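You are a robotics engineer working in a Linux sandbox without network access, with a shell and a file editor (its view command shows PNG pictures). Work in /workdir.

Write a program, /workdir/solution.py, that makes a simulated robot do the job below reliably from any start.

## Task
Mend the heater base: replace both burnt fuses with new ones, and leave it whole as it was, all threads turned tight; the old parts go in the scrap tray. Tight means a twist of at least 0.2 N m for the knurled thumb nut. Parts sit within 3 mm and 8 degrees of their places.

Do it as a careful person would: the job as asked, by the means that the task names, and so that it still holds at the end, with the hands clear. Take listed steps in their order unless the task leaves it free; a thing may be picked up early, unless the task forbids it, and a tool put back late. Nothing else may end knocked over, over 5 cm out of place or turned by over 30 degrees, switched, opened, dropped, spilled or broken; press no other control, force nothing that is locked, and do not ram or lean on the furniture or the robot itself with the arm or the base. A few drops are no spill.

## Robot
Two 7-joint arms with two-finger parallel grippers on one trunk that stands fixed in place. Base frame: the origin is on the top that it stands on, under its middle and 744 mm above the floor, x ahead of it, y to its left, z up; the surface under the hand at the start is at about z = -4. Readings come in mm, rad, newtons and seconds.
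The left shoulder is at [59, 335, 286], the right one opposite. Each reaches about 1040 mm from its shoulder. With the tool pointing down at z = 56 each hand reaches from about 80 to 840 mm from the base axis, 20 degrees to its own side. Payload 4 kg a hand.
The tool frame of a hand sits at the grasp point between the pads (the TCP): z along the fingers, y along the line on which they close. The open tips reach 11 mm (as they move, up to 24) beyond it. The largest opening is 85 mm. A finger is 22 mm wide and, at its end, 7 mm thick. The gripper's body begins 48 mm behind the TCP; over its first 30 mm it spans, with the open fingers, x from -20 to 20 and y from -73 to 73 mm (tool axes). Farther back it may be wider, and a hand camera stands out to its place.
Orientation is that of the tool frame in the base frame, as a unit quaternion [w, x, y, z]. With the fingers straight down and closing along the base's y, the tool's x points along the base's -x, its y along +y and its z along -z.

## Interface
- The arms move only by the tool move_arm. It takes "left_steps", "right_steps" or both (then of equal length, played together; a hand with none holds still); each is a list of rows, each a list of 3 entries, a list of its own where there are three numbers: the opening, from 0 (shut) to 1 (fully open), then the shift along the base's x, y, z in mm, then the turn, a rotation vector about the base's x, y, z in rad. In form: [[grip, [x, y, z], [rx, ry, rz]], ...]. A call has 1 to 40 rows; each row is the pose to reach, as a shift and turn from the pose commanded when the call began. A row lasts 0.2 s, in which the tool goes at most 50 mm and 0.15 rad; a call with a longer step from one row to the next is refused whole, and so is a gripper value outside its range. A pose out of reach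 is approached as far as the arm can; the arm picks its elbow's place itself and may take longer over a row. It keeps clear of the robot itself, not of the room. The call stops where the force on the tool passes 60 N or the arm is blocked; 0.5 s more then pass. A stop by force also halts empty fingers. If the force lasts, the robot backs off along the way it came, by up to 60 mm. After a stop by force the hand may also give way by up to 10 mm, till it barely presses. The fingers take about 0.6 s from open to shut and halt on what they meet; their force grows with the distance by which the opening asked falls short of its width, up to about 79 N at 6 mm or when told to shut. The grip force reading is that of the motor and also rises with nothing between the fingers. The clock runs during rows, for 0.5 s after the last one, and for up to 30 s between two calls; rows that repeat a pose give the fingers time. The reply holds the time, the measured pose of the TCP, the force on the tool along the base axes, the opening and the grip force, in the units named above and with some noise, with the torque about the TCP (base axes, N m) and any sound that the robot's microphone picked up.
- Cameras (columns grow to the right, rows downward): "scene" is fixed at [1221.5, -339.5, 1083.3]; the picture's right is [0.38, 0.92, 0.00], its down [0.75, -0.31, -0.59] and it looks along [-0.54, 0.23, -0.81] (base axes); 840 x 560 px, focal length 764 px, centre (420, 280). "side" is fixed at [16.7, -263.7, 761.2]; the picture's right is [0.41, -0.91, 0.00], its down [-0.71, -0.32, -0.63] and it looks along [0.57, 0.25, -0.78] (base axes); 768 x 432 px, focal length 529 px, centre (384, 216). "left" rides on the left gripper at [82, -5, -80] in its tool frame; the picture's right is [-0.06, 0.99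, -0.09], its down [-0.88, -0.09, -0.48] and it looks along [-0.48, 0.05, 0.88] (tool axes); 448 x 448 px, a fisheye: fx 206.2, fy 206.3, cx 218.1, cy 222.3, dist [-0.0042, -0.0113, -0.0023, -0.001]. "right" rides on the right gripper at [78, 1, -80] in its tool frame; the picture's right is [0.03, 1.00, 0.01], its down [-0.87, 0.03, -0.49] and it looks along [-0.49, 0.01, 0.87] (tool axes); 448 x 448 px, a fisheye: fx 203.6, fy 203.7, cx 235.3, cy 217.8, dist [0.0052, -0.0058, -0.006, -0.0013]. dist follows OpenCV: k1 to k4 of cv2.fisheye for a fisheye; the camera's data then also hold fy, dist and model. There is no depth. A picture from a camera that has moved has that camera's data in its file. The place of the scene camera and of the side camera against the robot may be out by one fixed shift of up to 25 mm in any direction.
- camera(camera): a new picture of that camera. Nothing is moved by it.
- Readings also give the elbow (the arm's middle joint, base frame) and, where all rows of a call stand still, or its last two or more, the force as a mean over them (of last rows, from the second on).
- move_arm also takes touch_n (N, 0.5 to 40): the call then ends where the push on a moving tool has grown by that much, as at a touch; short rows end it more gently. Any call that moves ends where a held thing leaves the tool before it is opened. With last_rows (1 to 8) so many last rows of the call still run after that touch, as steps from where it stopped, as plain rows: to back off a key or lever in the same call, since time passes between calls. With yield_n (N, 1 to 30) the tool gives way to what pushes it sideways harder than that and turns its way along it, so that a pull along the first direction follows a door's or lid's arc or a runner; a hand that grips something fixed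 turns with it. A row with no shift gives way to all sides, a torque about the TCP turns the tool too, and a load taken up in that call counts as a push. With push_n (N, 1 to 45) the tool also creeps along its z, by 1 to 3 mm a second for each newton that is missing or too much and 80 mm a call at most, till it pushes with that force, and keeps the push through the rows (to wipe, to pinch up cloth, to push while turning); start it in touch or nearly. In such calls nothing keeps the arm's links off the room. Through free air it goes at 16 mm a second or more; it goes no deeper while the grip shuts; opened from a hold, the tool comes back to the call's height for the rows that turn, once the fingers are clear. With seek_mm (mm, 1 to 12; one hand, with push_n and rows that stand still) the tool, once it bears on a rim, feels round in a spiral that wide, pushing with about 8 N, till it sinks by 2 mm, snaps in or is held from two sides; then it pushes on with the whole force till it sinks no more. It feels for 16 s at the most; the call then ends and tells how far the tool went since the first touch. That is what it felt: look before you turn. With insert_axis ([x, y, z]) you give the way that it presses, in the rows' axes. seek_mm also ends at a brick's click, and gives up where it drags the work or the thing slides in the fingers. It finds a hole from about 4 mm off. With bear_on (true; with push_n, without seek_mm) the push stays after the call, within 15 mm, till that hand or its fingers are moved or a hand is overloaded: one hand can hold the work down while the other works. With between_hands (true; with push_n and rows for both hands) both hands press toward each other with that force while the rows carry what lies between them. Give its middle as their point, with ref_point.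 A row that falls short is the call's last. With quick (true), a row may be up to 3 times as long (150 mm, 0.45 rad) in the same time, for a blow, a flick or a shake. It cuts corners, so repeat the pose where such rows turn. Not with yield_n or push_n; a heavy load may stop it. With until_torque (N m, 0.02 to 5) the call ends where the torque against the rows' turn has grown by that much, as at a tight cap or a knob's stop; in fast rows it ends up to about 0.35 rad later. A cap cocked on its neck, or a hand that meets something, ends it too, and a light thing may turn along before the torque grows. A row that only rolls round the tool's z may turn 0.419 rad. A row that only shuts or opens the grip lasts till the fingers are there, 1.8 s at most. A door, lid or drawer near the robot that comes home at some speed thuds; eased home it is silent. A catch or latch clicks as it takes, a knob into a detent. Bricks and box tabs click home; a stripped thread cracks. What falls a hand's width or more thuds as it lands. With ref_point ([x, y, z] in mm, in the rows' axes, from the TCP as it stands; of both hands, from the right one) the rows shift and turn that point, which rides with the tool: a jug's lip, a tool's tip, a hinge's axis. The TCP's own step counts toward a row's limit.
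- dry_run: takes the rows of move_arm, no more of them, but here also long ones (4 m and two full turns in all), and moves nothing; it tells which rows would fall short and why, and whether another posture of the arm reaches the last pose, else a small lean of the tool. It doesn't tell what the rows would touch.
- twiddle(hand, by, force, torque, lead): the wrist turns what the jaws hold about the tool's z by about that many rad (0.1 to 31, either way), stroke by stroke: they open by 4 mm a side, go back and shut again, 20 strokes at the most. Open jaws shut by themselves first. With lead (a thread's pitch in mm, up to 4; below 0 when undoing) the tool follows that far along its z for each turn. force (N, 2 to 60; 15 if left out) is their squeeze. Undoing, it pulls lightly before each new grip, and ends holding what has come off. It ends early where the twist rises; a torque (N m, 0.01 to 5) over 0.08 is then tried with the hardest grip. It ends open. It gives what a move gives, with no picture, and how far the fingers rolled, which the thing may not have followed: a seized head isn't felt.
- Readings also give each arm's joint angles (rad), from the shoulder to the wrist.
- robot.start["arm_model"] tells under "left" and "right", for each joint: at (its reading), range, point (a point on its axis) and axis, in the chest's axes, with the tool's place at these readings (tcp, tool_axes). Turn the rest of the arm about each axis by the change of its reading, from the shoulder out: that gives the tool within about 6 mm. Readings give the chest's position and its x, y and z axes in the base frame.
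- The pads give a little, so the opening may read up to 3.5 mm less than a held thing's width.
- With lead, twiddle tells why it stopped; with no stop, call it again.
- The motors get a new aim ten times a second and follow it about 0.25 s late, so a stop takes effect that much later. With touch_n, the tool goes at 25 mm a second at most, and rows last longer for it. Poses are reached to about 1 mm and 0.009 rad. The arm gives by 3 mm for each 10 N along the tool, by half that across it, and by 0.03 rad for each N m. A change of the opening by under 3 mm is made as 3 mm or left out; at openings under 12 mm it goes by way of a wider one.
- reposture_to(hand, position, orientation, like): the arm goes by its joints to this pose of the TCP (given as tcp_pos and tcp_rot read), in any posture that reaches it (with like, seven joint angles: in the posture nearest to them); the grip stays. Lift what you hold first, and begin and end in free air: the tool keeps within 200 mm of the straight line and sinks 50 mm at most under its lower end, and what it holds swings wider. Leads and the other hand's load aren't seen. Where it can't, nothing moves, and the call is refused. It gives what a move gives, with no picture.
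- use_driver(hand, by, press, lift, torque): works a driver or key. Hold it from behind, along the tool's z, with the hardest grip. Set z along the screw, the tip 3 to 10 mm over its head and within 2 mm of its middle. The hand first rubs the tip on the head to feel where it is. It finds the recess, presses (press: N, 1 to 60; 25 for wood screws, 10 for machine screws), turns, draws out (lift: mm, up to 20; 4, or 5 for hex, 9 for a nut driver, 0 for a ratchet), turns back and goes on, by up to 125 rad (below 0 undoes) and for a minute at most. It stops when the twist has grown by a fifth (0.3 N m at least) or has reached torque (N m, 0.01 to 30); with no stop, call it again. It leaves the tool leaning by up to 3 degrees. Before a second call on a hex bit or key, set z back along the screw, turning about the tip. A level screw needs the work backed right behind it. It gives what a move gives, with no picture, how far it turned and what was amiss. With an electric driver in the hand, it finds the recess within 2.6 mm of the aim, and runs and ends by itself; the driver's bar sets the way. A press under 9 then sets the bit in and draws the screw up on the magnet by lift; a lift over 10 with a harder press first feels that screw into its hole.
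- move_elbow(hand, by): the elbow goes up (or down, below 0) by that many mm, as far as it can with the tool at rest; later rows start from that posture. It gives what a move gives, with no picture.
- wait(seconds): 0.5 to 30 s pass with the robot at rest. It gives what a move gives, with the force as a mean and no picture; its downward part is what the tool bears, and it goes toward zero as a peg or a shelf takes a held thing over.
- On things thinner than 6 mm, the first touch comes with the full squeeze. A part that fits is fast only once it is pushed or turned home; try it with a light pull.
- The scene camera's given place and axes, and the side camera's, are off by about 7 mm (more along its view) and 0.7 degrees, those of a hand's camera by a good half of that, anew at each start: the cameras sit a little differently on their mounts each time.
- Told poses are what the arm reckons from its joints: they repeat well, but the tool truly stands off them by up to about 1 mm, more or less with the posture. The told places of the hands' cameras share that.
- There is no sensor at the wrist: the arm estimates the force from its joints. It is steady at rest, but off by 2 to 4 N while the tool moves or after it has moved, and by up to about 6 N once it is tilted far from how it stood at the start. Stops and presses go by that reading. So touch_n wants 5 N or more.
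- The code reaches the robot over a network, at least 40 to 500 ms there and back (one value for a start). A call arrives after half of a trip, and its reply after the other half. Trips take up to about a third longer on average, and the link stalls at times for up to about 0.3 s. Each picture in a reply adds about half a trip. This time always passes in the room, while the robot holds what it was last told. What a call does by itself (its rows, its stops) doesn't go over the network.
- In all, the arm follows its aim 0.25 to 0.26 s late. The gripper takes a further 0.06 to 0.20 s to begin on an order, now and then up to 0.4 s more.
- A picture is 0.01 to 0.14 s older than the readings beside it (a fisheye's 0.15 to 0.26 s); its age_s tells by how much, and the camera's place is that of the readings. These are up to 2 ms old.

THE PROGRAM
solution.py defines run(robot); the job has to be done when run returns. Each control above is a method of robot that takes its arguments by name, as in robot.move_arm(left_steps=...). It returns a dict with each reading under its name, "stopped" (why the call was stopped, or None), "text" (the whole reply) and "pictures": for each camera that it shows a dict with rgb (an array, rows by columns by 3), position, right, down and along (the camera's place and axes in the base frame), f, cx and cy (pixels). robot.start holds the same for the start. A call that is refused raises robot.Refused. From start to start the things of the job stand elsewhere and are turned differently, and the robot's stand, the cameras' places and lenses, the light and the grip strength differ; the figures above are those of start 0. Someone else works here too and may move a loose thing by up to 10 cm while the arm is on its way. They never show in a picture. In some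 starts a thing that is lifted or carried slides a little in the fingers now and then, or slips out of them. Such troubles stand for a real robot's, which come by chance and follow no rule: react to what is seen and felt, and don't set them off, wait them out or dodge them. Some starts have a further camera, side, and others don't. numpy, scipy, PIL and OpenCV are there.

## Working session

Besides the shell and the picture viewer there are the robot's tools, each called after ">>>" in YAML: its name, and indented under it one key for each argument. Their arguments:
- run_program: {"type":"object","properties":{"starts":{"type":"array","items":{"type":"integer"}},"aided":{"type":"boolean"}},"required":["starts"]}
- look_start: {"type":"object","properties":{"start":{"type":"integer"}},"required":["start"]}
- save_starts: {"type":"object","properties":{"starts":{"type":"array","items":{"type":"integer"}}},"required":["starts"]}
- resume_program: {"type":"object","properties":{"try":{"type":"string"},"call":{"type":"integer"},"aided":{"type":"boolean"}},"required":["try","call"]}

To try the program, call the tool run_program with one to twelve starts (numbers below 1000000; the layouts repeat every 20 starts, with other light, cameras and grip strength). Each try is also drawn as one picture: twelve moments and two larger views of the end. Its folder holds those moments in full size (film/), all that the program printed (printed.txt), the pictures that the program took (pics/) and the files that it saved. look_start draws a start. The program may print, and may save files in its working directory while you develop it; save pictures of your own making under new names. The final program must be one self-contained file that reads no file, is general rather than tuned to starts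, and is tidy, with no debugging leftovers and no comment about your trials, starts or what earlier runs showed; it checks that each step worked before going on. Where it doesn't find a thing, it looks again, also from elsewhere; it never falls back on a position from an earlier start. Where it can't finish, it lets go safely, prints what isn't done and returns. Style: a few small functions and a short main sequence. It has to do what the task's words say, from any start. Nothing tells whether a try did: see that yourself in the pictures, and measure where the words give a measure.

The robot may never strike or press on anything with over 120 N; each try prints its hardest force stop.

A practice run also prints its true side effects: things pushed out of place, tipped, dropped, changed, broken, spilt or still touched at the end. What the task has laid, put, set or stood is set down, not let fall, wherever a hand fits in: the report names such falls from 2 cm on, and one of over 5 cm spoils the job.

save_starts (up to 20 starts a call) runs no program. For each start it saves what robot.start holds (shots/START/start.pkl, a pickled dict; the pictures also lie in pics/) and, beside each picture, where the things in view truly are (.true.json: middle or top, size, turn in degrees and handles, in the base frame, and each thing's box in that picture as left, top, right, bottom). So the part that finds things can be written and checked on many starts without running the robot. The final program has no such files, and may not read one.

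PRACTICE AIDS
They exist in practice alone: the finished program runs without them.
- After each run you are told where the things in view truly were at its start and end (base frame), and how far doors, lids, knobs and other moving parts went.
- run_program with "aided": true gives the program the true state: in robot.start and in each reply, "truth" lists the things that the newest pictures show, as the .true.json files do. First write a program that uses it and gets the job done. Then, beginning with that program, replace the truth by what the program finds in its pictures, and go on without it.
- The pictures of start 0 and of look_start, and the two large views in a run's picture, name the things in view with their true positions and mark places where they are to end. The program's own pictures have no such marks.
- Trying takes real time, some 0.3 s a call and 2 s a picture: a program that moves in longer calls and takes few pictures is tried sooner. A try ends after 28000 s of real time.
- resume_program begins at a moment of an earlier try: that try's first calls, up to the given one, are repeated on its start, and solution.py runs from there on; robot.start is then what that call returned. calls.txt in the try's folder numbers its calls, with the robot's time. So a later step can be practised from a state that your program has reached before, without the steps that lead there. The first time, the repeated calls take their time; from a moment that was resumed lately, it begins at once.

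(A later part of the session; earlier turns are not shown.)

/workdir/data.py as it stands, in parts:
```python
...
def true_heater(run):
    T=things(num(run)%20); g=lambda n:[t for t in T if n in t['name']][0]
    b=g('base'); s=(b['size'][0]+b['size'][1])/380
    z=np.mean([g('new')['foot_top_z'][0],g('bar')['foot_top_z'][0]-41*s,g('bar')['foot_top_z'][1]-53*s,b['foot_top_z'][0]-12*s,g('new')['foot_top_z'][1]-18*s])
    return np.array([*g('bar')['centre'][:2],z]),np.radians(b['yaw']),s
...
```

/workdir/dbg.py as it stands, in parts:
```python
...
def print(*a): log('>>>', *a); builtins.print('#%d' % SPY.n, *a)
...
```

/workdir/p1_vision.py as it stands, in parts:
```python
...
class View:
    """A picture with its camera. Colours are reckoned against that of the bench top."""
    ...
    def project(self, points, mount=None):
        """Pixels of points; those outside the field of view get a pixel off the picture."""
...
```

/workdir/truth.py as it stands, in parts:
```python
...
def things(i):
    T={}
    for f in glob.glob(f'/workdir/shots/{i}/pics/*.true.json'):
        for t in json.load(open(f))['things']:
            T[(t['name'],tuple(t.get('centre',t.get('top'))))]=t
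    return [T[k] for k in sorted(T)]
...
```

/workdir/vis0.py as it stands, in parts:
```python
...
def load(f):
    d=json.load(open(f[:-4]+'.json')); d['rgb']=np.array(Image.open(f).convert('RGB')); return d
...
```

```bash
cd /workdir && cat p2_motion.py && cat e5.py && cat dbg.py
```

```text
# ---------------------------------------------------------------- the arms

FULL_OPENING = 85.0
FINGER_TIP = 23.8
CLEAR_HEIGHT = 350.0
JOINT_LOW = np.array([-2.8, -2.0, -2.8, 0.3, -2.8, -1.95, -2.75])
JOINT_HIGH = np.array([2.8, 2.0, 2.8, 2.45, 2.8, 1.95, 2.75])
# Balls round the half-shut hand, its cameras and the wrist: x, y, z in the tool frame, and radius.
HAND_BALLS = np.array(
    [[x, y, z, 4] for x in (-8, 8) for y in (-22, 22) for z in (20, 2)]
    + [[0, y * k, z, r] for k in (-1, 1) for y, z, r in ((30, -25, 18), (45, -62, 26))]
    + [[0, 0, -100, 50], [84, 0, -86, 28], [-50, 0, -110, 28], [55, -25, -150, 34], [55, 25, -150, 34],
       [0, 0, -170, 50], [0, 0, -240, 55]], float)


def downward(yaw, pitch=0.0, roll=0.0):
    """Tool axes (columns) with the fingers down and the camera looking towards yaw."""
    return turn(yaw * UP) @ np.diag([-1.0, 1, -1]) @ turn([roll, pitch, 0])


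def heading(tool):
    return np.arctan2(-tool[0, 1], tool[1, 1])


def box_distance(points, low, high):
    beyond = np.maximum(low - points, points - high)
    return np.linalg.norm(np.maximum(beyond, 0), axis=-1) + np.minimum(beyond.max(-1), 0)


class Room:
    """What is known of the bench, and how near an arm comes to it."""

    def __init__(self, robot):
        self.robot = robot
        self.arms = [Arm(robot, side, self) for side in HANDS]
        self.heater = self.leaflet = self.tray = None

    def other(self, arm):
        return self.arms[arm is self.arms[0]]

    def fixed_views(self):
        return [View(name, self.robot.camera(camera=name)["pictures"][name])
                for name in self.robot.start["pictures"] if name not in HANDS]

    def distance(self, points):
        """From points to the nearest large thing, less a margin for how well its place is known."""
        x, y, z = np.moveaxis(points, -1, 0)
        board, in_heater, in_tray = (thing.local(points) for thing in (self.leaflet, self.heater, self.tray))
        face = (LEAFLET_LEAN * board[..., 2] - board[..., 1]) / np.hypot(1, LEAFLET_LEAN)
        stand = box_distance(board, [-LEAFLET_HALF, 0, -99], [LEAFLET_HALF, LEAFLET_DEPTH, LEAFLET_HEIGHT])
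        back_rail = np.maximum(LEAFLET_DEPTH + 25 - board[..., 1], 450 - z)
        tray_wall = abs(box_distance(in_tray[..., :2], [-52, -66], [52, 66])) - 8
        return np.min([np.maximum(face, stand) - 15, back_rail, np.maximum(tray_wall, in_tray[..., 2] - 35),
                       box_distance(in_heater, [-160, -95, -99], [90, 95, 28]),
                       box_distance(in_heater, [-146, -81, -99], [76, 81, 72]),
                       np.hypot(x, y) - np.where(z < 160, 70, 45),
                       *(np.maximum(np.hypot(x - arm.shoulder[0], y - arm.shoulder[1]) - 60, z - 340)
                         for arm in self.arms)], 0)

    def clearance(self, arm, joints):
        centres, radii = arm.balls(joints)
        others, other_radii = self.other(arm).balls(self.other(arm).joints[None])
        to_other = (np.linalg.norm(centres[:, :, None] - others[0], axis=-1) - other_radii).min(-1) - 15
        return (np.minimum(self.distance(centres), to_other) - radii).min(-1)


class Arm:
    """One arm with its hand and camera."""

    def __init__(self, robot, side, room):
        self.robot, self.side, self.room, self.reply = robot, side, room, robot.start
        self.model = {key: np.array(value, float) for key, value in robot.start["arm_model"][side].items()}
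        self.chest = np.array(robot.start["chest position"])
        self.shoulder = self.chest + self.model["point"][1]
        self.opening = FULL_OPENING
        self.mount = np.zeros(6)

    def reading(self, name):
        return np.array(self.reply[f"{self.side}_{name}"], float)

    position = property(lambda self: self.reading("tcp_pos"))
    tool = property(lambda self: Rotation.from_quat(np.roll(self.reading("tcp_rot"), -1)).as_matrix())
    joints = property(lambda self: self.reading("joint angles"))
    width = property(lambda self: float(self.reading("grip_width")))

    def look(self):
        return View(self.side, self.robot.camera(camera=self.side)["pictures"][self.side], self.mount)

    def chain(self, joints):
        """Joint points, joint axes, TCP and tool axes for rows of joint angles."""
        frame, shift = np.tile(np.eye(3), (len(joints), 1, 1)), np.tile(self.chest, (len(joints), 1))
        points, axes = [], []
        for k in range(7):
            points.append(frame @ self.model["point"][k] + shift)
            axes.append(frame @ self.model["axis"][k])
            step = turn(axes[k] * (joints[:, k:k + 1] - self.model["at"][k]))
            frame, shift = step @ frame, points[k] + np.einsum("nij,nj->ni", step, shift - points[k])
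        return (np.stack(points, 1), np.stack(axes, 1), frame @ self.model["tcp"] + shift,
                frame @ self.model["tool_axes"].T)

    def balls(self, joints):
        points, _, tcp, tool = self.chain(joints)
        shoulder, elbow, wrist = points[:, 1:2], points[:, 3:4], points[:, 5:6]
        links = [shoulder + (elbow - shoulder) * np.c_[[0.5, 0.67, 0.84]],
                 elbow + (wrist - elbow) * np.c_[np.linspace(0, 1, 5)]]
        hand = tcp[:, None] + HAND_BALLS[:, :3] @ tool.transpose(0, 2, 1)
        return np.concatenate([hand, *links], 1), np.r_[HAND_BALLS[:, 3], [55] * 8]

    def solve(self, positions, tools, seed=None):
        """Elbow-up joint angles (or with the seed's elbow) for poses, and which poses are in easy reach."""
        positions = np.atleast_2d(positions)
        joints = np.tile([0, 0.7, 0, 1.4, 0, 1.04, 0] if seed is None else seed, (len(positions), 1))
        if seed is None:
            joints[:, 0] = self.bearing(positions) * np.sign(self.model["axis"][0, 2])
        for _ in range(30):
            points, axes, tcp, tool = self.chain(joints)
            error = np.c_[(positions - tcp) / 400, Rotation.from_matrix(tools @ tool.transpose(0, 2, 1)).as_rotvec()]
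            slopes = np.concatenate([np.cross(axes, tcp[:, None] - points) / 400, axes], 2)
            slopes[:, 2] = 0
            step = np.linalg.solve(slopes @ slopes.transpose(0, 2, 1) + 1e-3 * np.eye(7), slopes @ error[..., None])
            joints += np.clip(step[..., 0], -0.4, 0.4)
            joints[:, 3] = np.maximum(joints[:, 3], 0.1)
        joints = wrapped(joints)
        return joints, (abs(error).max(1) < 1e-3) & ((joints > JOINT_LOW) & (joints < JOINT_HIGH)).all(1)

    def bearing(self, positions):
        away = positions - self.shoulder
        return np.arctan2(away[..., 1], away[..., 0])

    def ring(self, bearings, radii, heights):
        """Positions round the shoulder."""
        bearing, radius, height = grid(bearings, radii, heights).T
        return np.c_[self.shoulder[:2] + radius[:, None] * np.c_[np.cos(bearing), np.sin(bearing)], height]

    def easy_tools(self, positions):
        """Downward tool axes at positions with the wrist in the middle of its range."""
        return np.array([downward(bearing + np.pi) for bearing in self.bearing(positions)])

    def route(self, goal):
        """Postures that lead to the goal: straight where that is clear, else by the nearest clear detour."""
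        start = self.joints
        spots = self.ring(np.linspace(-1.6, 1.6, 17), [280, 380, 480, 580, 660], [150, 250, CLEAR_HEIGHT])
        detours, reachable = self.solve(spots, self.easy_tools(spots))
        detours[:, 6] = (start[6] + goal[6]) / 2
        detours = detours[reachable & (self.room.clearance(self, detours) > 10)]
        lengths = np.linalg.norm(detours - start, axis=1) + np.linalg.norm(detours - goal, axis=1)
        needed = min(10, self.room.clearance(self, np.array([start, goal])).min() - 4)
        for corners in [[start, goal]] + [[start, detour, goal] for detour in detours[np.argsort(lengths)]]:
            path = np.linspace(corners[:-1], corners[1:], 30).reshape(-1, 7)
            if self.room.clearance(self, path).min() >= needed:
                return corners
        raise Trouble("no clear way for the arm")

    def travel(self, position, tool):
        """Go through free air to a pose."""
        goals, reachable = self.solve(position, tool)
        if not reachable[0]:
            raise Trouble("a pose is out of reach")
        hops = []
        corners = self.route(goals[0])
        for start, end in zip(corners, corners[1:]):
            length = np.linalg.norm(np.diff(self.chain(np.array([start, end]))[2], axis=0))
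            hops.extend(np.linspace(start, end, int(length / 180) + 2)[1:])
        _, _, tcps, tools = self.chain(np.array(hops))
        tcps[-1], tools[-1] = position, tool
        for hop in zip(tcps, tools, hops):
            self.reposture(*hop)

    def follow(self, positions, tools, **options):
        """Move through poses. With touch_n, tell whether a touch ended the move."""
        for first in range(0, len(positions), 20):
            poses = list(zip(positions, tools))[first:first + 20]
            rows = [[self.opening / FULL_OPENING, (position - self.position).tolist(),
                     Rotation.from_matrix(tool @ self.tool.T).as_rotvec().tolist()] for position, tool in poses]
            self.reply = self.robot.move_arm(**{f"{self.side}_steps": rows}, **options)
            stopped = self.reply["stopped"]
            if stopped and "touch_n" in options and "as was asked" in stopped:
                return True
            if stopped or np.linalg.norm(self.position - poses[-1][0]) > 6:
                raise Trouble(stopped or "the arm fell short of a pose")
        return False

    def shift(self, position, tool=None, step=25.0, **options):
        """Go in a straight line."""
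        swing = Rotation.from_matrix((self.tool if tool is None else tool) @ self.tool.T)
        count = int(max(np.linalg.norm(position - self.position) / step, swing.magnitude() / 0.13)) + 1
        share = np.arange(1, count + 1)[:, None] / count
        return self.follow(self.position + share * (position - self.position),
                           turn(share * swing.as_rotvec()) @ self.tool, **options)

    def stay(self, rows=1, **options):
        self.reply = self.robot.move_arm(
            **{f"{self.side}_steps": [[self.opening / FULL_OPENING, [0, 0, 0], [0, 0, 0]]] * rows}, **options)

    def grip(self, opening):
        if abs(opening - self.opening) > 0.5:
            self.opening = float(opening)
            self.stay(2)

    def reposture(self, position, tool, joints):
        self.reply = self.robot.reposture_to(
            hand=self.side, position=position.tolist(), like=joints.tolist(),
            orientation=np.roll(Rotation.from_matrix(tool).as_quat(), 1).tolist())

    def straighten(self):
        """Bring the elbow up and the hand above everything on the bench."""
        position, tool, joints = self.position, self.tool, self.joints
        rise = max(CLEAR_HEIGHT - position[2], 0) * UP
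        seed = joints.copy()
        for share in (1 / 3, 2 / 3, 1):
            seed[2] = (1 - share) * joints[2]
            seed = self.solve(position + share * rise, tool, seed)[0][0]
            goal = np.r_[seed[:6], (1 - 0.25 * share) * joints[6]]
            self.reposture(position + share * rise, downward(heading(self.chain(goal[None])[3][0])), goal)

    def park(self):
        """Fold the arm up and swing it outwards as far as the room allows."""
        spots = self.ring(np.sign(self.shoulder[1]) * np.linspace(0.9, -0.4, 14), 260, CLEAR_HEIGHT)
        offset = heading(self.tool) - self.bearing(self.position)
        offset = np.pi + np.clip(wrapped(offset - np.pi), -2, 2)
        tools = np.array([downward(bearing + offset) for bearing in self.bearing(spots)])
        best = np.argmax(np.minimum(self.room.clearance(self, self.solve(spots, tools)[0]), 25))
        self.travel(spots[best], tools[best])

def run(robot):
    room = Room(robot)
    T = robot.start['truth']; g = lambda n: [t for t in T if n in t['name']][0]
    views = [View(n, p) for n, p in robot.start['pictures'].items()]
    for arm in room.arms:
        arm.straighten(); views.append(arm.look())
    room.heater = search(views, HEATER)[0]; room.tray = search(views, TRAY)[0]
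    L = g('leaf'); y = np.radians(L['yaw'])
    room.leaflet = Place(np.array([*L['centre'][:2], 0]) + turn(y * UP) @ [0, -L['size'][1] / 2, 0], y, L['size'][0] / 420)
    room.fixed_views()
    def cost(arm):
        r = [np.linalg.norm((p.foot - arm.shoulder)[:2]) for p in (room.heater, room.tray)]
        return abs(r[0] - 490) + 0.5 * abs(r[1] - 490)
    arm = min(room.arms, key=cost)
    room.other(arm).park()
    b = arm.bearing(room.heater.foot) + np.pi
    sg = np.sign(wrapped(heading(arm.tool) - b))
    for z, k in ((230, 1), (230, 0), (230, -1), (115, -1), (115, 0), (115, 1)):
        arm.travel(room.heater.foot + z * UP, downward(b + 2.1 * k * sg)); arm.look()
    room.fixed_views()


# ---- DEBUG
import builtins
_LOG = open('log.txt', 'w')
def log(*a): builtins.print(*a, file=_LOG, flush=True)
def print(*a): log('>>>', *a); builtins.print('#%d' % SPY.n, *a)
class Spy:
    def __init__(s, robot): s.r = robot; s.start = robot.start; s.Refused = robot.Refused; s.n = 0; s.truth = robot.start.get('truth')
    def __getattr__(s, name):
        def call(**kw):
            import sys
            s.n += 1
            f = sys._getframe(1); who = []
            while f and f.f_code.co_name not in ('run', '_run'): who.append(f.f_code.co_name); f = f.f_back
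            try: r = getattr(s.r, name)(**kw)
            except s.Refused as e:
                log('#%d %s REFUSED %s' % (s.n, name, e)); raise
            if name == 'camera':
                s.truth = r.get('truth'); log('#%d pic %s %s' % (s.n, kw['camera'], '<'.join(who[:4]))); return r
            k = kw.get('hand') or ('left' if 'left_steps' in kw else 'right')
            extra = [l for l in r['text'].split('\n') if not l.startswith(('left_', 'right_', 'chest', 't:')) and 'joints allow' not in l]
            extra = ' | '.join(extra).replace('the force on the tool changed by as much as was asked; the commanded pose now lies on the row\'s line, as far along as the tool got', 'TOUCH')
            log('#%d %s %s t%.0f' % (s.n, k[0], '<'.join(who[:4]), r['t']), r[k + '_tcp_pos'], 'F', r[k + '_ft_force'], 'Mz', r[k + '_moment'][2], 'w', r[k + '_grip_width'], r[k + '_finger_force'], 'q3,7', r[k + '_joint angles'][2::4], extra)
            return r
        return call
_run = run
def run(robot):
    global SPY
    SPY = Spy(robot); _run(SPY)
```

```bash
cd /workdir && cat t_model.py && cat data.py && cat truth.py && cat vis0.py && cat sheet.py && cat t_survey.py
```

```text
from p1_vision import *
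from data import *
import sys,time
np.set_printoptions(suppress=True,linewidth=220,precision=2)
names='x0 x1 hy rad hz  tx tr tz  nr nz bw bl  ay by cy cx az cz hr kr'.split()
D0=np.array([-144,74,79,34.5,41, 29,7.9,32, 13.3,68,12.4,37.6, 27.2,28.7,32.3,-60.6,28,29,7.9,3.3])
def solids(D):
    x0,x1,hy,rad,hz,tx,tr,tz,nr,nz,bw,bl,ay,by,cy,cx,az,cz,hr,kr=D
    c=circle(rad,hz,32); c=c@turn(np.pi/32*UP).T
    rim=c+np.c_[np.where(c[:,0]>0,x1-rad,x0+rad),np.sign(c[:,1])*(hy-rad),0*c[:,0]]
    ring=circle(hr,0,16)[:,[2,0,1]]
    S=[(rim,'black'),(circle(tr,tz)+[tx,0,0],'white'),(np.r_[circle(nr,nz),circle(nr,nz-15)],'brass'),(grid([-bw,bw],[-bl,bl],[50,53]),'brass')]
    for k in(-1,1):
        a,b,e=ring+[-112,k*ay,az],ring+[-82,k*by,(az+cz)/2],ring@turn(k*.2*UP).T+[cx,k*cy,cz]
        S+=[(np.r_[a,b],'hose'),(np.r_[b,e],'hose')]
    return S+[(circle(kr,nz),'hole')]
if __name__=='__main__':
  out=[]
  for r in CAL[int(sys.argv[1])::2]:
    H=[(n,f) for n,f in pics(r) if n in HANDS][-6:]
    V=[View(n,load(f)) for n,f in H]; c,y,s=true_heater(r); t0=time.time()
    def model(v):
        pl=Place(c+[v[0],v[1],0],y+v[2],s+v[3]); S=solids(D0+v[13:])
        S[3]=(S[3][0]@turn(v[12]*UP).T+[v[10],v[11],0],'brass')
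        return [(pl.points(p),k) for p,k in S],v[4:10]
    v,q=fit_outlines(V,model,np.r_[3,3,.02,.0002,4,4,4,.008,.008,.008,1,1,.03,np.full(len(D0),3.)],[10,8,5,3,3])
    S,m=model(v); from PIL import Image
    ims=[]
    for w in V[3:]:
        u0=w.project(Place(c,y,s).points([0,0,50]),m).astype(int)-50
        im=cv2.resize(np.uint8(w.rgb)[u0[1]:u0[1]+100,u0[0]:u0[0]+100],None,fx=5,fy=5,interpolation=cv2.INTER_CUBIC)
        for p,k in S:
            W,n,px,_=trace(w,p,k,3,m)
            for u in px: cv2.circle(im,tuple(np.rint((u-u0+.5)*5-.5).astype(int)),2,(255,0,255),-1)
            for u in w.project(p,m): cv2.circle(im,tuple(np.rint((u-u0+.5)*5-.5).astype(int)),1,(0,255,255),-1)
        ims.append(im)
    Image.fromarray(np.hstack(ims)).save('tmp/m%d.png'%num(r))
    print(num(r),v[:2],(v[2:4]*[57,100]),'mount',v[4:7],v[7:10]*57,'bar',v[10:13]*[1,1,57],np.array(q),'%.0fs'%(time.time()-t0)); out.append(D0+v[13:])
  np.save('tmp/D%s.npy'%sys.argv[1],out)
import glob,os,re
from vis0 import load
from truth import things
import numpy as np
def pics(run): return [(os.path.basename(f)[:-4].split('_')[1],f) for f in sorted(glob.glob(run+'/pics/*.png'),key=lambda f:(int(os.path.basename(f).split('_')[0]),f))]
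def num(run): return int(re.search(r'start(\d+)',run).group(1))
def true_heater(run):
    T=things(num(run)%20); g=lambda n:[t for t in T if n in t['name']][0]
    b=g('base'); s=(b['size'][0]+b['size'][1])/380
    z=np.mean([g('new')['foot_top_z'][0],g('bar')['foot_top_z'][0]-41*s,g('bar')['foot_top_z'][1]-53*s,b['foot_top_z'][0]-12*s,g('new')['foot_top_z'][1]-18*s])
    return np.array([*g('bar')['centre'][:2],z]),np.radians(b['yaw']),s
CAL=sorted(glob.glob('runs/00[89]_start*'))
import json,pickle,glob
def things(i):
    T={}
    for f in glob.glob(f'/workdir/shots/{i}/pics/*.true.json'):
        for t in json.load(open(f))['things']:
            T[(t['name'],tuple(t.get('centre',t.get('top'))))]=t
    return [T[k] for k in sorted(T)]
def start(i): return pickle.load(open(f'/workdir/shots/{i}/start.pkl','rb'))
import numpy as np, cv2, json
from PIL import Image
from scipy.spatial.transform import Rotation as Rot
def load(f):
    d=json.load(open(f[:-4]+'.json')); d['rgb']=np.array(Image.open(f).convert('RGB')); return d
def project(p,P):
    A=np.array([p['right'],p['down'],p['along']]); c=(np.asarray(P,float)-p['position'])@A.T
    if p.get('model')=='fisheye':
        r=np.hypot(c[...,0],c[...,1])+1e-9; t=np.arctan2(r,c[...,2]); k=p['dist']
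        g=t*(1+k[0]*t**2+k[1]*t**4+k[2]*t**6+k[3]*t**8)/r
    else: g=1/c[...,2]
    return np.stack([p['cx']+p['f']*g*c[...,0],p['cy']+p.get('fy',p['f'])*g*c[...,1]],-1)
def rz(a): c,s=np.cos(a),np.sin(a); return np.array([[c,-s,0],[s,c,0],[0,0,1]])
def ortho(p,c,yaw,hx,hy,res):
    x,y=np.meshgrid(np.arange(-hx,hx+1e-6,res),np.arange(hy,-hy-1e-6,-res))
    P=np.stack([x,y,0*x],-1)@rz(yaw).T+c
    uv=project(p,P).astype(np.float32)
    return cv2.remap(p['rgb'],uv[...,0],uv[...,1],cv2.INTER_CUBIC)
import sys
from PIL import Image, ImageDraw
# usage: sheet.py out cols scale [crop=l,t,r,b] files...
out,cols,scale=sys.argv[1],int(sys.argv[2]),float(sys.argv[3]); fs=sys.argv[4:]
crop=None
if fs[0].startswith('crop='): crop=tuple(map(int,fs[0][5:].split(','))); fs=fs[1:]
ims=[]
for f in fs:
    im=Image.open(f).convert('RGB')
    if crop: im=im.crop(crop)
    im=im.resize((int(im.width*scale),int(im.height*scale)),Image.BICUBIC)
    p=f.split('/'); ImageDraw.Draw(im).text((3,3),(p[1]+' ' if len(p)>2 else '')+p[-1],fill=(255,0,255)); ims.append(im)
w=max(i.width for i in ims);h=max(i.height for i in ims)
W=Image.new('RGB',(w*cols,h*((len(ims)+cols-1)//cols)))
for k,im in enumerate(ims): W.paste(im,(w*(k%cols),h*(k//cols)))
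W.save(out)
from p1_vision import *
from truth import *
import time,sys
for i in range(int(sys.argv[1]),int(sys.argv[2])):
    d=start(i); t0=time.time()
    V=[View(n,p) for n,p in d['pictures'].items() if n!='side' or i%2]
    T=things(i); g=lambda n:[t for t in T if n in t['name']][0]
    out=str(i)
    for n,pat in (('leaf',LEAFLET),('bar',HEATER),('tray',TRAY)):
        pl,sc=search(V,pat); t=g(n); c=np.array(t.get('centre',t.get('top'))); y=np.radians(t['yaw']); s=1
        if n=='leaf': c=c+turn(y*UP)@[0,-t['size'][1]/2,0]; s=t['size'][0]/420
        if n=='bar': s=g('base')['size'][0]/220
        e=(pl.foot-c)@turn(y*UP)
        out+=' | %s %.2f e %4.0f %4.0f yaw %3.0f s %5.2f'%(n,sc,e[0],e[1],np.degrees(wrapped(pl.yaw-y,np.pi if n=='tray' else 2*np.pi)),pl.scale-s)
    print(out,'%.1fs'%(time.time()-t0),flush=True)
```

View /workdir/start0/pics/000_scene.png

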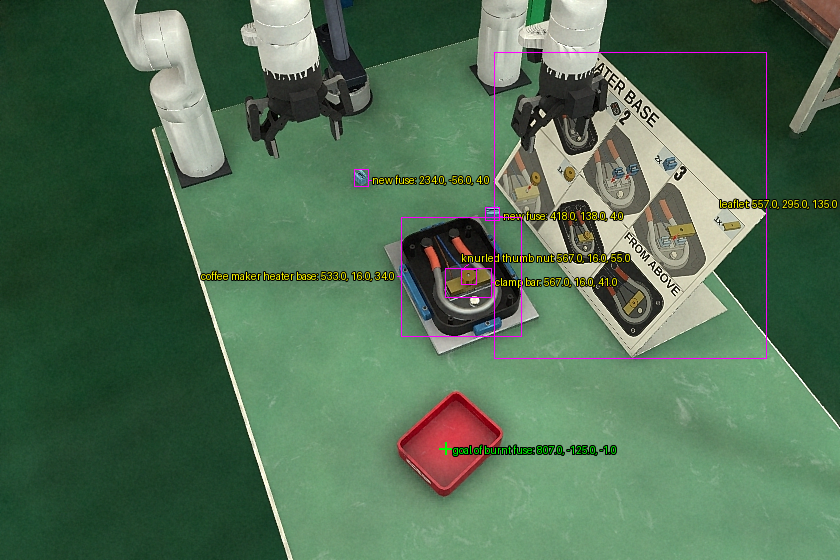

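```bash
cd /workdir && ls runs runs/009_start1 runs/009_start1/pics runs/005_start0/pics runs/00[67]*/pics | head -120; python -c "
import numpy as np
np.set_printoptions(suppress=True,linewidth=220,precision=1)
D=np.r_[np.load('tmp/D0.npy'),np.load('tmp/D1.npy')]
print('x0 x1 hy rad hz  tx tr tz  nr nz bw bl  ay by cy cx az cz hr kr');print(D);print(np.median(D,0))"; python -c "
from truth import *
for t in things(0): print(t)"
```

```text
runs:
002_start0
004_start0
005_start0
006_start0
007_start0
008_start0
008_start8
009_start1
009_start10
009_start12
009_start15
009_start16
009_start2
009_start4
009_start7

runs/005_start0/pics:
027_right.json
027_right.png
029_right.json
029_right.png
030_scene.json
030_scene.png
032_right.json
032_right.png
035_right.json
035_right.png
038_right.json
038_right.png
041_right.json
041_right.png
043_right.json
043_right.png
045_right.json
045_right.png
047_right.json
047_right.png
049_right.json
049_right.png
051_right.json
051_right.png
056_right.json
056_right.png
059_right.json
059_right.png
061_right.json
061_right.png
063_right.json
063_right.png
065_right.json
065_right.png
068_right.json
068_right.png
069_scene.json
069_scene.png
070_side.json
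070_side.png

runs/006_start0/pics:
099_right.json
099_right.png
101_right.json
101_right.png
157_right.json
157_right.png

runs/007_start0/pics:
000_left.json
000_left.png
000_right.json
000_right.png
000_scene.json
000_scene.png
000_side.json
000_side.png
003_right.json
003_right.png
005_right.json
005_right.png

runs/009_start1:
calls.txt
film
film.png
log.txt
pics
printed.txt
solution.py

runs/009_start1/pics:
000_left.json
000_left.png
000_right.json
000_right.png
000_scene.json
000_scene.png
000_side.json
000_side.png
005_left.json
005_left.png
010_right.json
010_right.png
011_scene.json
011_scene.png
012_side.json
012_side.png
017_left.json
017_left.png
020_left.json
020_left.png
023_left.json
023_left.png
025_left.json
025_left.png
028_left.json
028_left.png
031_left.json
031_left.png
032_scene.json
x0 x1 hy rad hz  tx tr tz  nr nz bw bl  ay by cy cx az cz hr kr
[[-145.1   74.4   79.7   34.9   39.7   29.     8.    31.2   13.5   68.2   12.4   38.4   27.8   28.8   32.6  -61.7   24.9   28.2    7.8    1.8]
 [-144.    73.6   78.9   34.5   39.1   28.7    8.3   29.7   13.4   67.3   12.4   37.4   27.5   28.5   32.3  -60.9   25.1   27.6    7.9    1.8]
 [-145.6   73.8   79.7   35.3   39.6   28.6    8.2   30.4   13.9   66.8   12.3   37.7   27.7   28.8   32.5  -61.9   25.5   28.     8.     2.1]
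 [-144.9   74.6   79.8   36.    40.9   29.2    8.1   30.3   13.1   67.6   12.3   37.7   27.7   28.7   32.6  -61.4   26.8   28.1    8.     2. ]
 [-144.9   73.9   79.5   34.9   39.4   28.9    7.9   30.4   13.5   67.1   12.2   37.5   27.6   28.5   32.5  -61.1   25.9   28.1    7.9    1.8]
 [-145.6   73.6   78.    32.1   40.7   28.7    7.9   30.1   14.    66.5   12.3   38.    28.    29.1   32.5  -62.3   24.8   28.3    8.     2.2]
 [-146.5   73.4   79.7   35.1   39.1   28.     8.1   29.8   14.5   66.2   12.2   37.6   27.7   28.9   32.5  -62.7   25.3   27.8    8.     2. ]
 [-144.9   74.1   79.3   34.6   38.8   29.2    8.1   30.4   13.4   68.1   12.4   37.5   27.6   28.5   32.5  -61.1   26.3   28.1    7.9    1.7]
 [-147.2   73.3   79.9   35.2   39.1   27.9    7.9   29.7   14.6   67.    12.2   37.6   27.7   29.1   32.7  -62.5   25.3   27.4    8.     2.4]
 [-144.7   74.3   79.7   34.8   39.9   29.4    7.9   30.6   13.4   68.2   12.2   37.5   27.6   28.6   32.5  -61.    26.5   27.8    7.8    1.7]]
[-145.    73.9   79.7   34.9   39.5   28.8    8.    30.3   13.5   67.2   12.3   37.6   27.7   28.7   32.5  -61.6   25.4   28.     7.9    1.9]
{'name': 'clamp bar', 'centre': [567.0, 16.0, 41.0], 'size': [24.0, 73.0, 12.0], 'yaw': 0.0, 'tilt': 0, 'foot_top_z': [35.0, 47.0], 'box': [96, 203, 138, 222]}
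{'name': 'coffee maker heater base', 'centre': [533.0, 16.0, 34.0], 'size': [212.0, 154.0, 55.0], 'yaw': 0.0, 'tilt': 0, 'foot_top_z': [7.0, 62.0], 'box': [62, 120, 170, 250]}
{'name': 'knurled thumb nut', 'centre': [567.0, 16.0, 55.0], 'size': [26.0, 25.0, 14.0], 'yaw': -109.0, 'tilt': 0, 'foot_top_z': [48.0, 62.0], 'box': [105, 209, 122, 226]}
{'name': 'leaflet', 'centre': [557.0, 295.0, 135.0], 'size': [442.0, 203.0, 279.0], 'yaw': 4.0, 'tilt': 0, 'foot_top_z': [-4.0, 275.0], 'box': [201, -4, 431, 373]}
{'name': 'new fuse', 'centre': [234.0, -56.0, 4.0], 'size': [17.0, 23.0, 17.0], 'yaw': 105.0, 'tilt': 0, 'foot_top_z': [-4.0, 13.0], 'box': [55, 32, 89, 63]}
{'name': 'new fuse', 'centre': [418.0, 138.0, 4.0], 'size': [17.0, 23.0, 17.0], 'yaw': 160.0, 'tilt': 0, 'foot_top_z': [-4.0, 13.0], 'box': [169, 104, 187, 119]}
{'name': 'scrap tray', 'top': [807.0, -125.0, -1.0], 'size': [92.0, 119.0], 'yaw': 21.0}
```

```bash
cd /workdir && python sheet.py tmp/a.png 4 1 runs/009_start1/pics/020_left.png runs/009_start1/pics/028_left.png runs/005_start0/pics/035_right.png runs/005_start0/pics/045_right.png runs/005_start0/pics/051_right.png runs/005_start0/pics/056_right.png runs/005_start0/pics/061_right.png runs/005_start0/pics/068_right.png
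```

```text
(no output)
```

View /workdir/tmp/a.png

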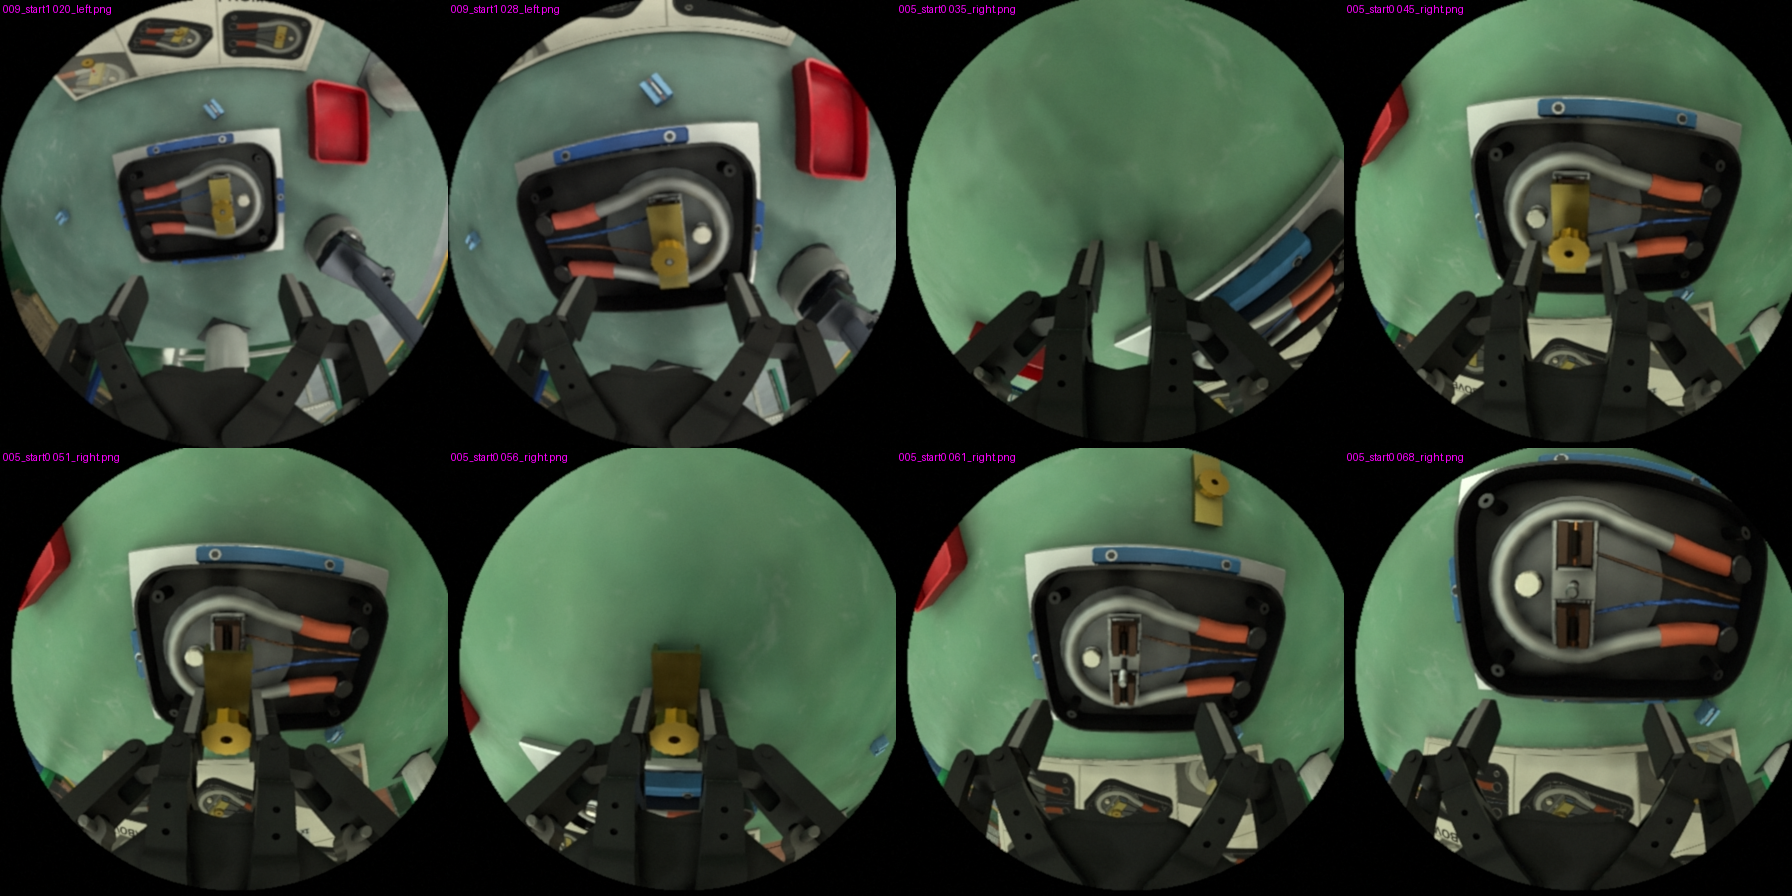

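```bash
cd /workdir && head -c 3500 runs/005_start0/printed.txt; echo; echo ----; head -c 1500 runs/006_start0/printed.txt; python - <<'E'
from p1_vision import *
from data import *
from vis0 import ortho
from PIL import Image
import t_model
r='runs/005_start0'
c,y,s=true_heater(r)
ims=[]
for n in (61,63,65,68):
    p=load(r+'/pics/%03d_right.png'%n); print(n,p['position'])
    im=Image.fromarray(p['rgb']); u=View('right',p).project(c+[0,0,45]).astype(int)
    ims.append(np.array(im.crop((u[0]-55,u[1]-85,u[0]+45,u[1]+85)).resize((450,765),Image.BICUBIC)))
Image.fromarray(np.hstack(ims)).save('tmp/a.png')
E
```

```text
tw 39.7 196.7 [567.6, 15.7, 86.6] [-0.001, -0.343, 0.939, 0.009] F [0.1, 0.3, -2.6] M [-0.06, 0.03, -0.04] w 25.8 79.1 it has come off its thread and is still held [0.26, 1.058, -0.792, 1.114, 0.702, 1.222, 2.843] ['fingers rolled: -6.283', 'strokes: 3', 'stopped: it has come off its thread and is still held']
[{'name': 'knurled thumb nut', 'centre': [567.0, 16.0, 66.0], 'size': [26.0, 25.0, 14.0], 'yaw': 21.0, 'tilt': 2, 'foot_top_z': [59.0, 74.0]}]
go 1.6s 198.5 [566.9, 15.7, 107.1] [-0.001, -0.343, 0.939, 0.009] F [1.0, 1.0, -3.4] M [-0.23, 0.09, 0.08] w 24.5 0.0 None [0.26, 1.033, -0.803, 1.094, 0.688, 1.262, 2.854] ["right joints allow a turn about the tool's z of: [6.283, -0.349]"]
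go 1.2s 200.7 [567.1, -140.7, 105.9] [0.0, -0.344, 0.939, 0.01] F [-0.3, 1.4, -1.4] M [-0.17, -0.06, 0.1] w 24.5 0.1 None [-0.091, 0.913, -0.841, 1.421, 0.691, 1.115, 2.988] ["right joints allow a turn about the tool's z of: [6.283, -0.349]"]
go 0.8s 202.1 [567.1, -139.1, 35.6] [-0.001, -0.344, 0.939, 0.009] F [-0.9, 0.1, -1.1] M [0.05, -0.12, 0.14] w 24.5 0.0 None [-0.059, 1.011, -0.775, 1.468, 0.768, 0.984, 2.932] ["right joints allow a turn about the tool's z of: [6.283, -0.349]"]
go 2.0s 205.2 [567.0, -140.3, 19.8] [-0.001, -0.343, 0.939, 0.009] F [-1.0, -0.7, 1.3] M [0.05, -0.06, 0.07] w 24.5 0.0 stopped in row 11 (right hand): the force on the tool changed by as much as was asked; the commanded pose now lies on the row's line, as far along as the tool got [-0.056, 1.033, -0.759, 1.477, 0.785, 0.955, 2.92] ["right joints allow a turn about the tool's z of: [6.283, -0.349]", "stopped in row 11 (right hand): the force on the tool changed by as much as was asked; the commanded pose now lies on the row's line, as far along as the tool got"]
go 1.3s 207.4 [567.0, -140.3, 19.7] [-0.001, -0.343, 0.939, 0.009] F [-0.6, -0.8, 0.4] M [0.06, -0.08, 0.06] w 45.6 0.0 None [-0.056, 1.033, -0.759, 1.477, 0.785, 0.955, 2.922] ["right joints allow a turn about the tool's z of: [6.283, -0.349]"]
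go 0.9s 208.8 [567.2, -139.6, 120.4] [0.0, -0.343, 0.939, 0.008] F [0.5, 0.5, -0.9] M [-0.09, 0.02, -0.05] w 45.6 0.1 None [-0.089, 0.895, -0.852, 1.403, 0.679, 1.148, 2.993] ["right joints allow a turn about the tool's z of: [6.283, -0.349]"]
[{'name': 'clamp bar', 'centre': [567.0, 16.0, 41.0], 'size': [24.0, 73.0, 12.0], 'yaw': 0.0, 'tilt': 0, 'foot_top_z': [35.0, 47.0]}, {'name': 'new fuse', 'centre': [234.0, -56.0, 4.0], 'size': [17.0, 23.0, 17.0], 'yaw': 105.0, 'tilt': 0, 'foot_top_z': [-4.0, 13.0]}, {'name': 'new fuse', 'centre': [418.0, 138.0, 4.0], 'size': [17.0, 23.0, 17.0], 'yaw': 160.0, 'tilt': 0, 'foot_top_z': [-4.0, 13.0]}, {'name': 'knurled thumb nut', 'centre': [567.0, 16.0, 60.0], 'size': [26.0, 25.0, 14.0], 'yaw': 21.0, 'tilt': 0, 'foot_top_z': [53.0, 67.0]}, {'name': 'burnt fuse', 'centre': [567.0, -7.0, 35.0], 'size': [17.0, 23.0, 17.0], 'yaw': 0.0, 'tilt': 0, 'foot_top_z': [26.0, 44.0]}, {'name': 'scrap tray', 'top': [807.0, -125.0, -1.0], 'size': [92.0, 119.0], 'yaw': 21.0}, {'name': 'coffee maker heater base', 'centre': [533.0, 16.0, 34.0], 'size': [212.0, 154.0, 55.0], 'yaw': 0.0, 'tilt': 0, 'foot_top_z': [7.0, 62.0]}, {'name': 'leaflet', 'centre': [557.0, 295.0, 135.0], 'size': [442.0, 203.0, 279.0], 'yaw': 4.0, 'tilt': 0, 'foot_top_z': [-4.0, 275.0]}, {'name': 'scrap tray', 'centre': [807.0, -125.0, 10.0], 'size': [106.0, 133.0, 29.0], 'yaw': 21.0, 'tilt': 0, 'foot_top_z': [-4.0, 24.0]}]
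repo 9.5 224.6 [566.1, 15.0, 119.8] [0.0, 0.709, -0.705, -0.00
----
go 1.4s 254.3 [484.4, 203.9, 293.3] [0.0, 0.005, 1.0, -0.001] F [-1.4, 0.1, -0.1] M [-0.16, -0.3, 0.14] w 85.3 0.1 stopped in row 3 (left hand): the arm was blocked (upper arm on something outside); the commanded pose is now the measured one ['the left upper arm leant on something, up to 27 N', 'stops so far: 1']
go 0.8s 255.5 [468.4, 229.3, 299.1] [0.0, 0.01, 1.0, 0.0] F [-1.0, -0.7, -0.2] M [0.07, -0.24, 0.07] w 85.3 0.2 stopped in row 3 (left hand): the arm was blocked (upper arm on something outside); the commanded pose is now the measured one ['the left upper arm leant on something, up to 42 N', 'stops so far: 2']
go 1.0s 256.8 [565.6, -6.0, 90.8] [-0.001, 0.708, -0.706, 0.001] F [-0.5, 1.1, -0.9] M [-0.01, -0.12, 0.05] w 29.9 0.0  ['the left upper arm leant on something, up to 19 N', 'stops so far: 2']
rel [0 0 0] 257.7 [565.9, -6.1, 90.6] [0.0, 0.708, -0.706, 0.002] F [-0.1, 0.3, -1.3] M [0.07, -0.08, 0.12] w 29.9 0.1  ['the left upper arm leant on something, up to 13 N', 'stops so far: 2']
rel [0 0 0] 258.6 [565.9, -6.0, 90.6] [0.0, 0.708, -0.706, 0.002] F [0.0, 0.4, -1.4] M [0.06, -0.06, 0.09] w 29.9 0.0  ['the left upper arm leant on something, up to 14 N', 'stops so far: 2']
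rel [0.3 0.  0. ] 259.5 [566.0, -6.1, 90.6] [0.0, 0.708, -0.706, 0.002] F [0.0, 0.4, -1.3] M [0.07, -0.07, 0.1] w 29.9 0.1  ['the left upper arm leant on something, up to 14 N', 'stops so far: 2']
rel [0.3 0.  0. ] 260.5 [566.9, -6.7, 90.5] [0.0, 0.708, -0.706, 0.002] F [-0.5, 1.0, -1.2] M [-0.61 [564.9, -61.7, 183.1]
63 [566.3, -61.9, 153.2]
65 [566.7, -22.7, 153.6]
68 [566.6, 3.4, 154.4]
```

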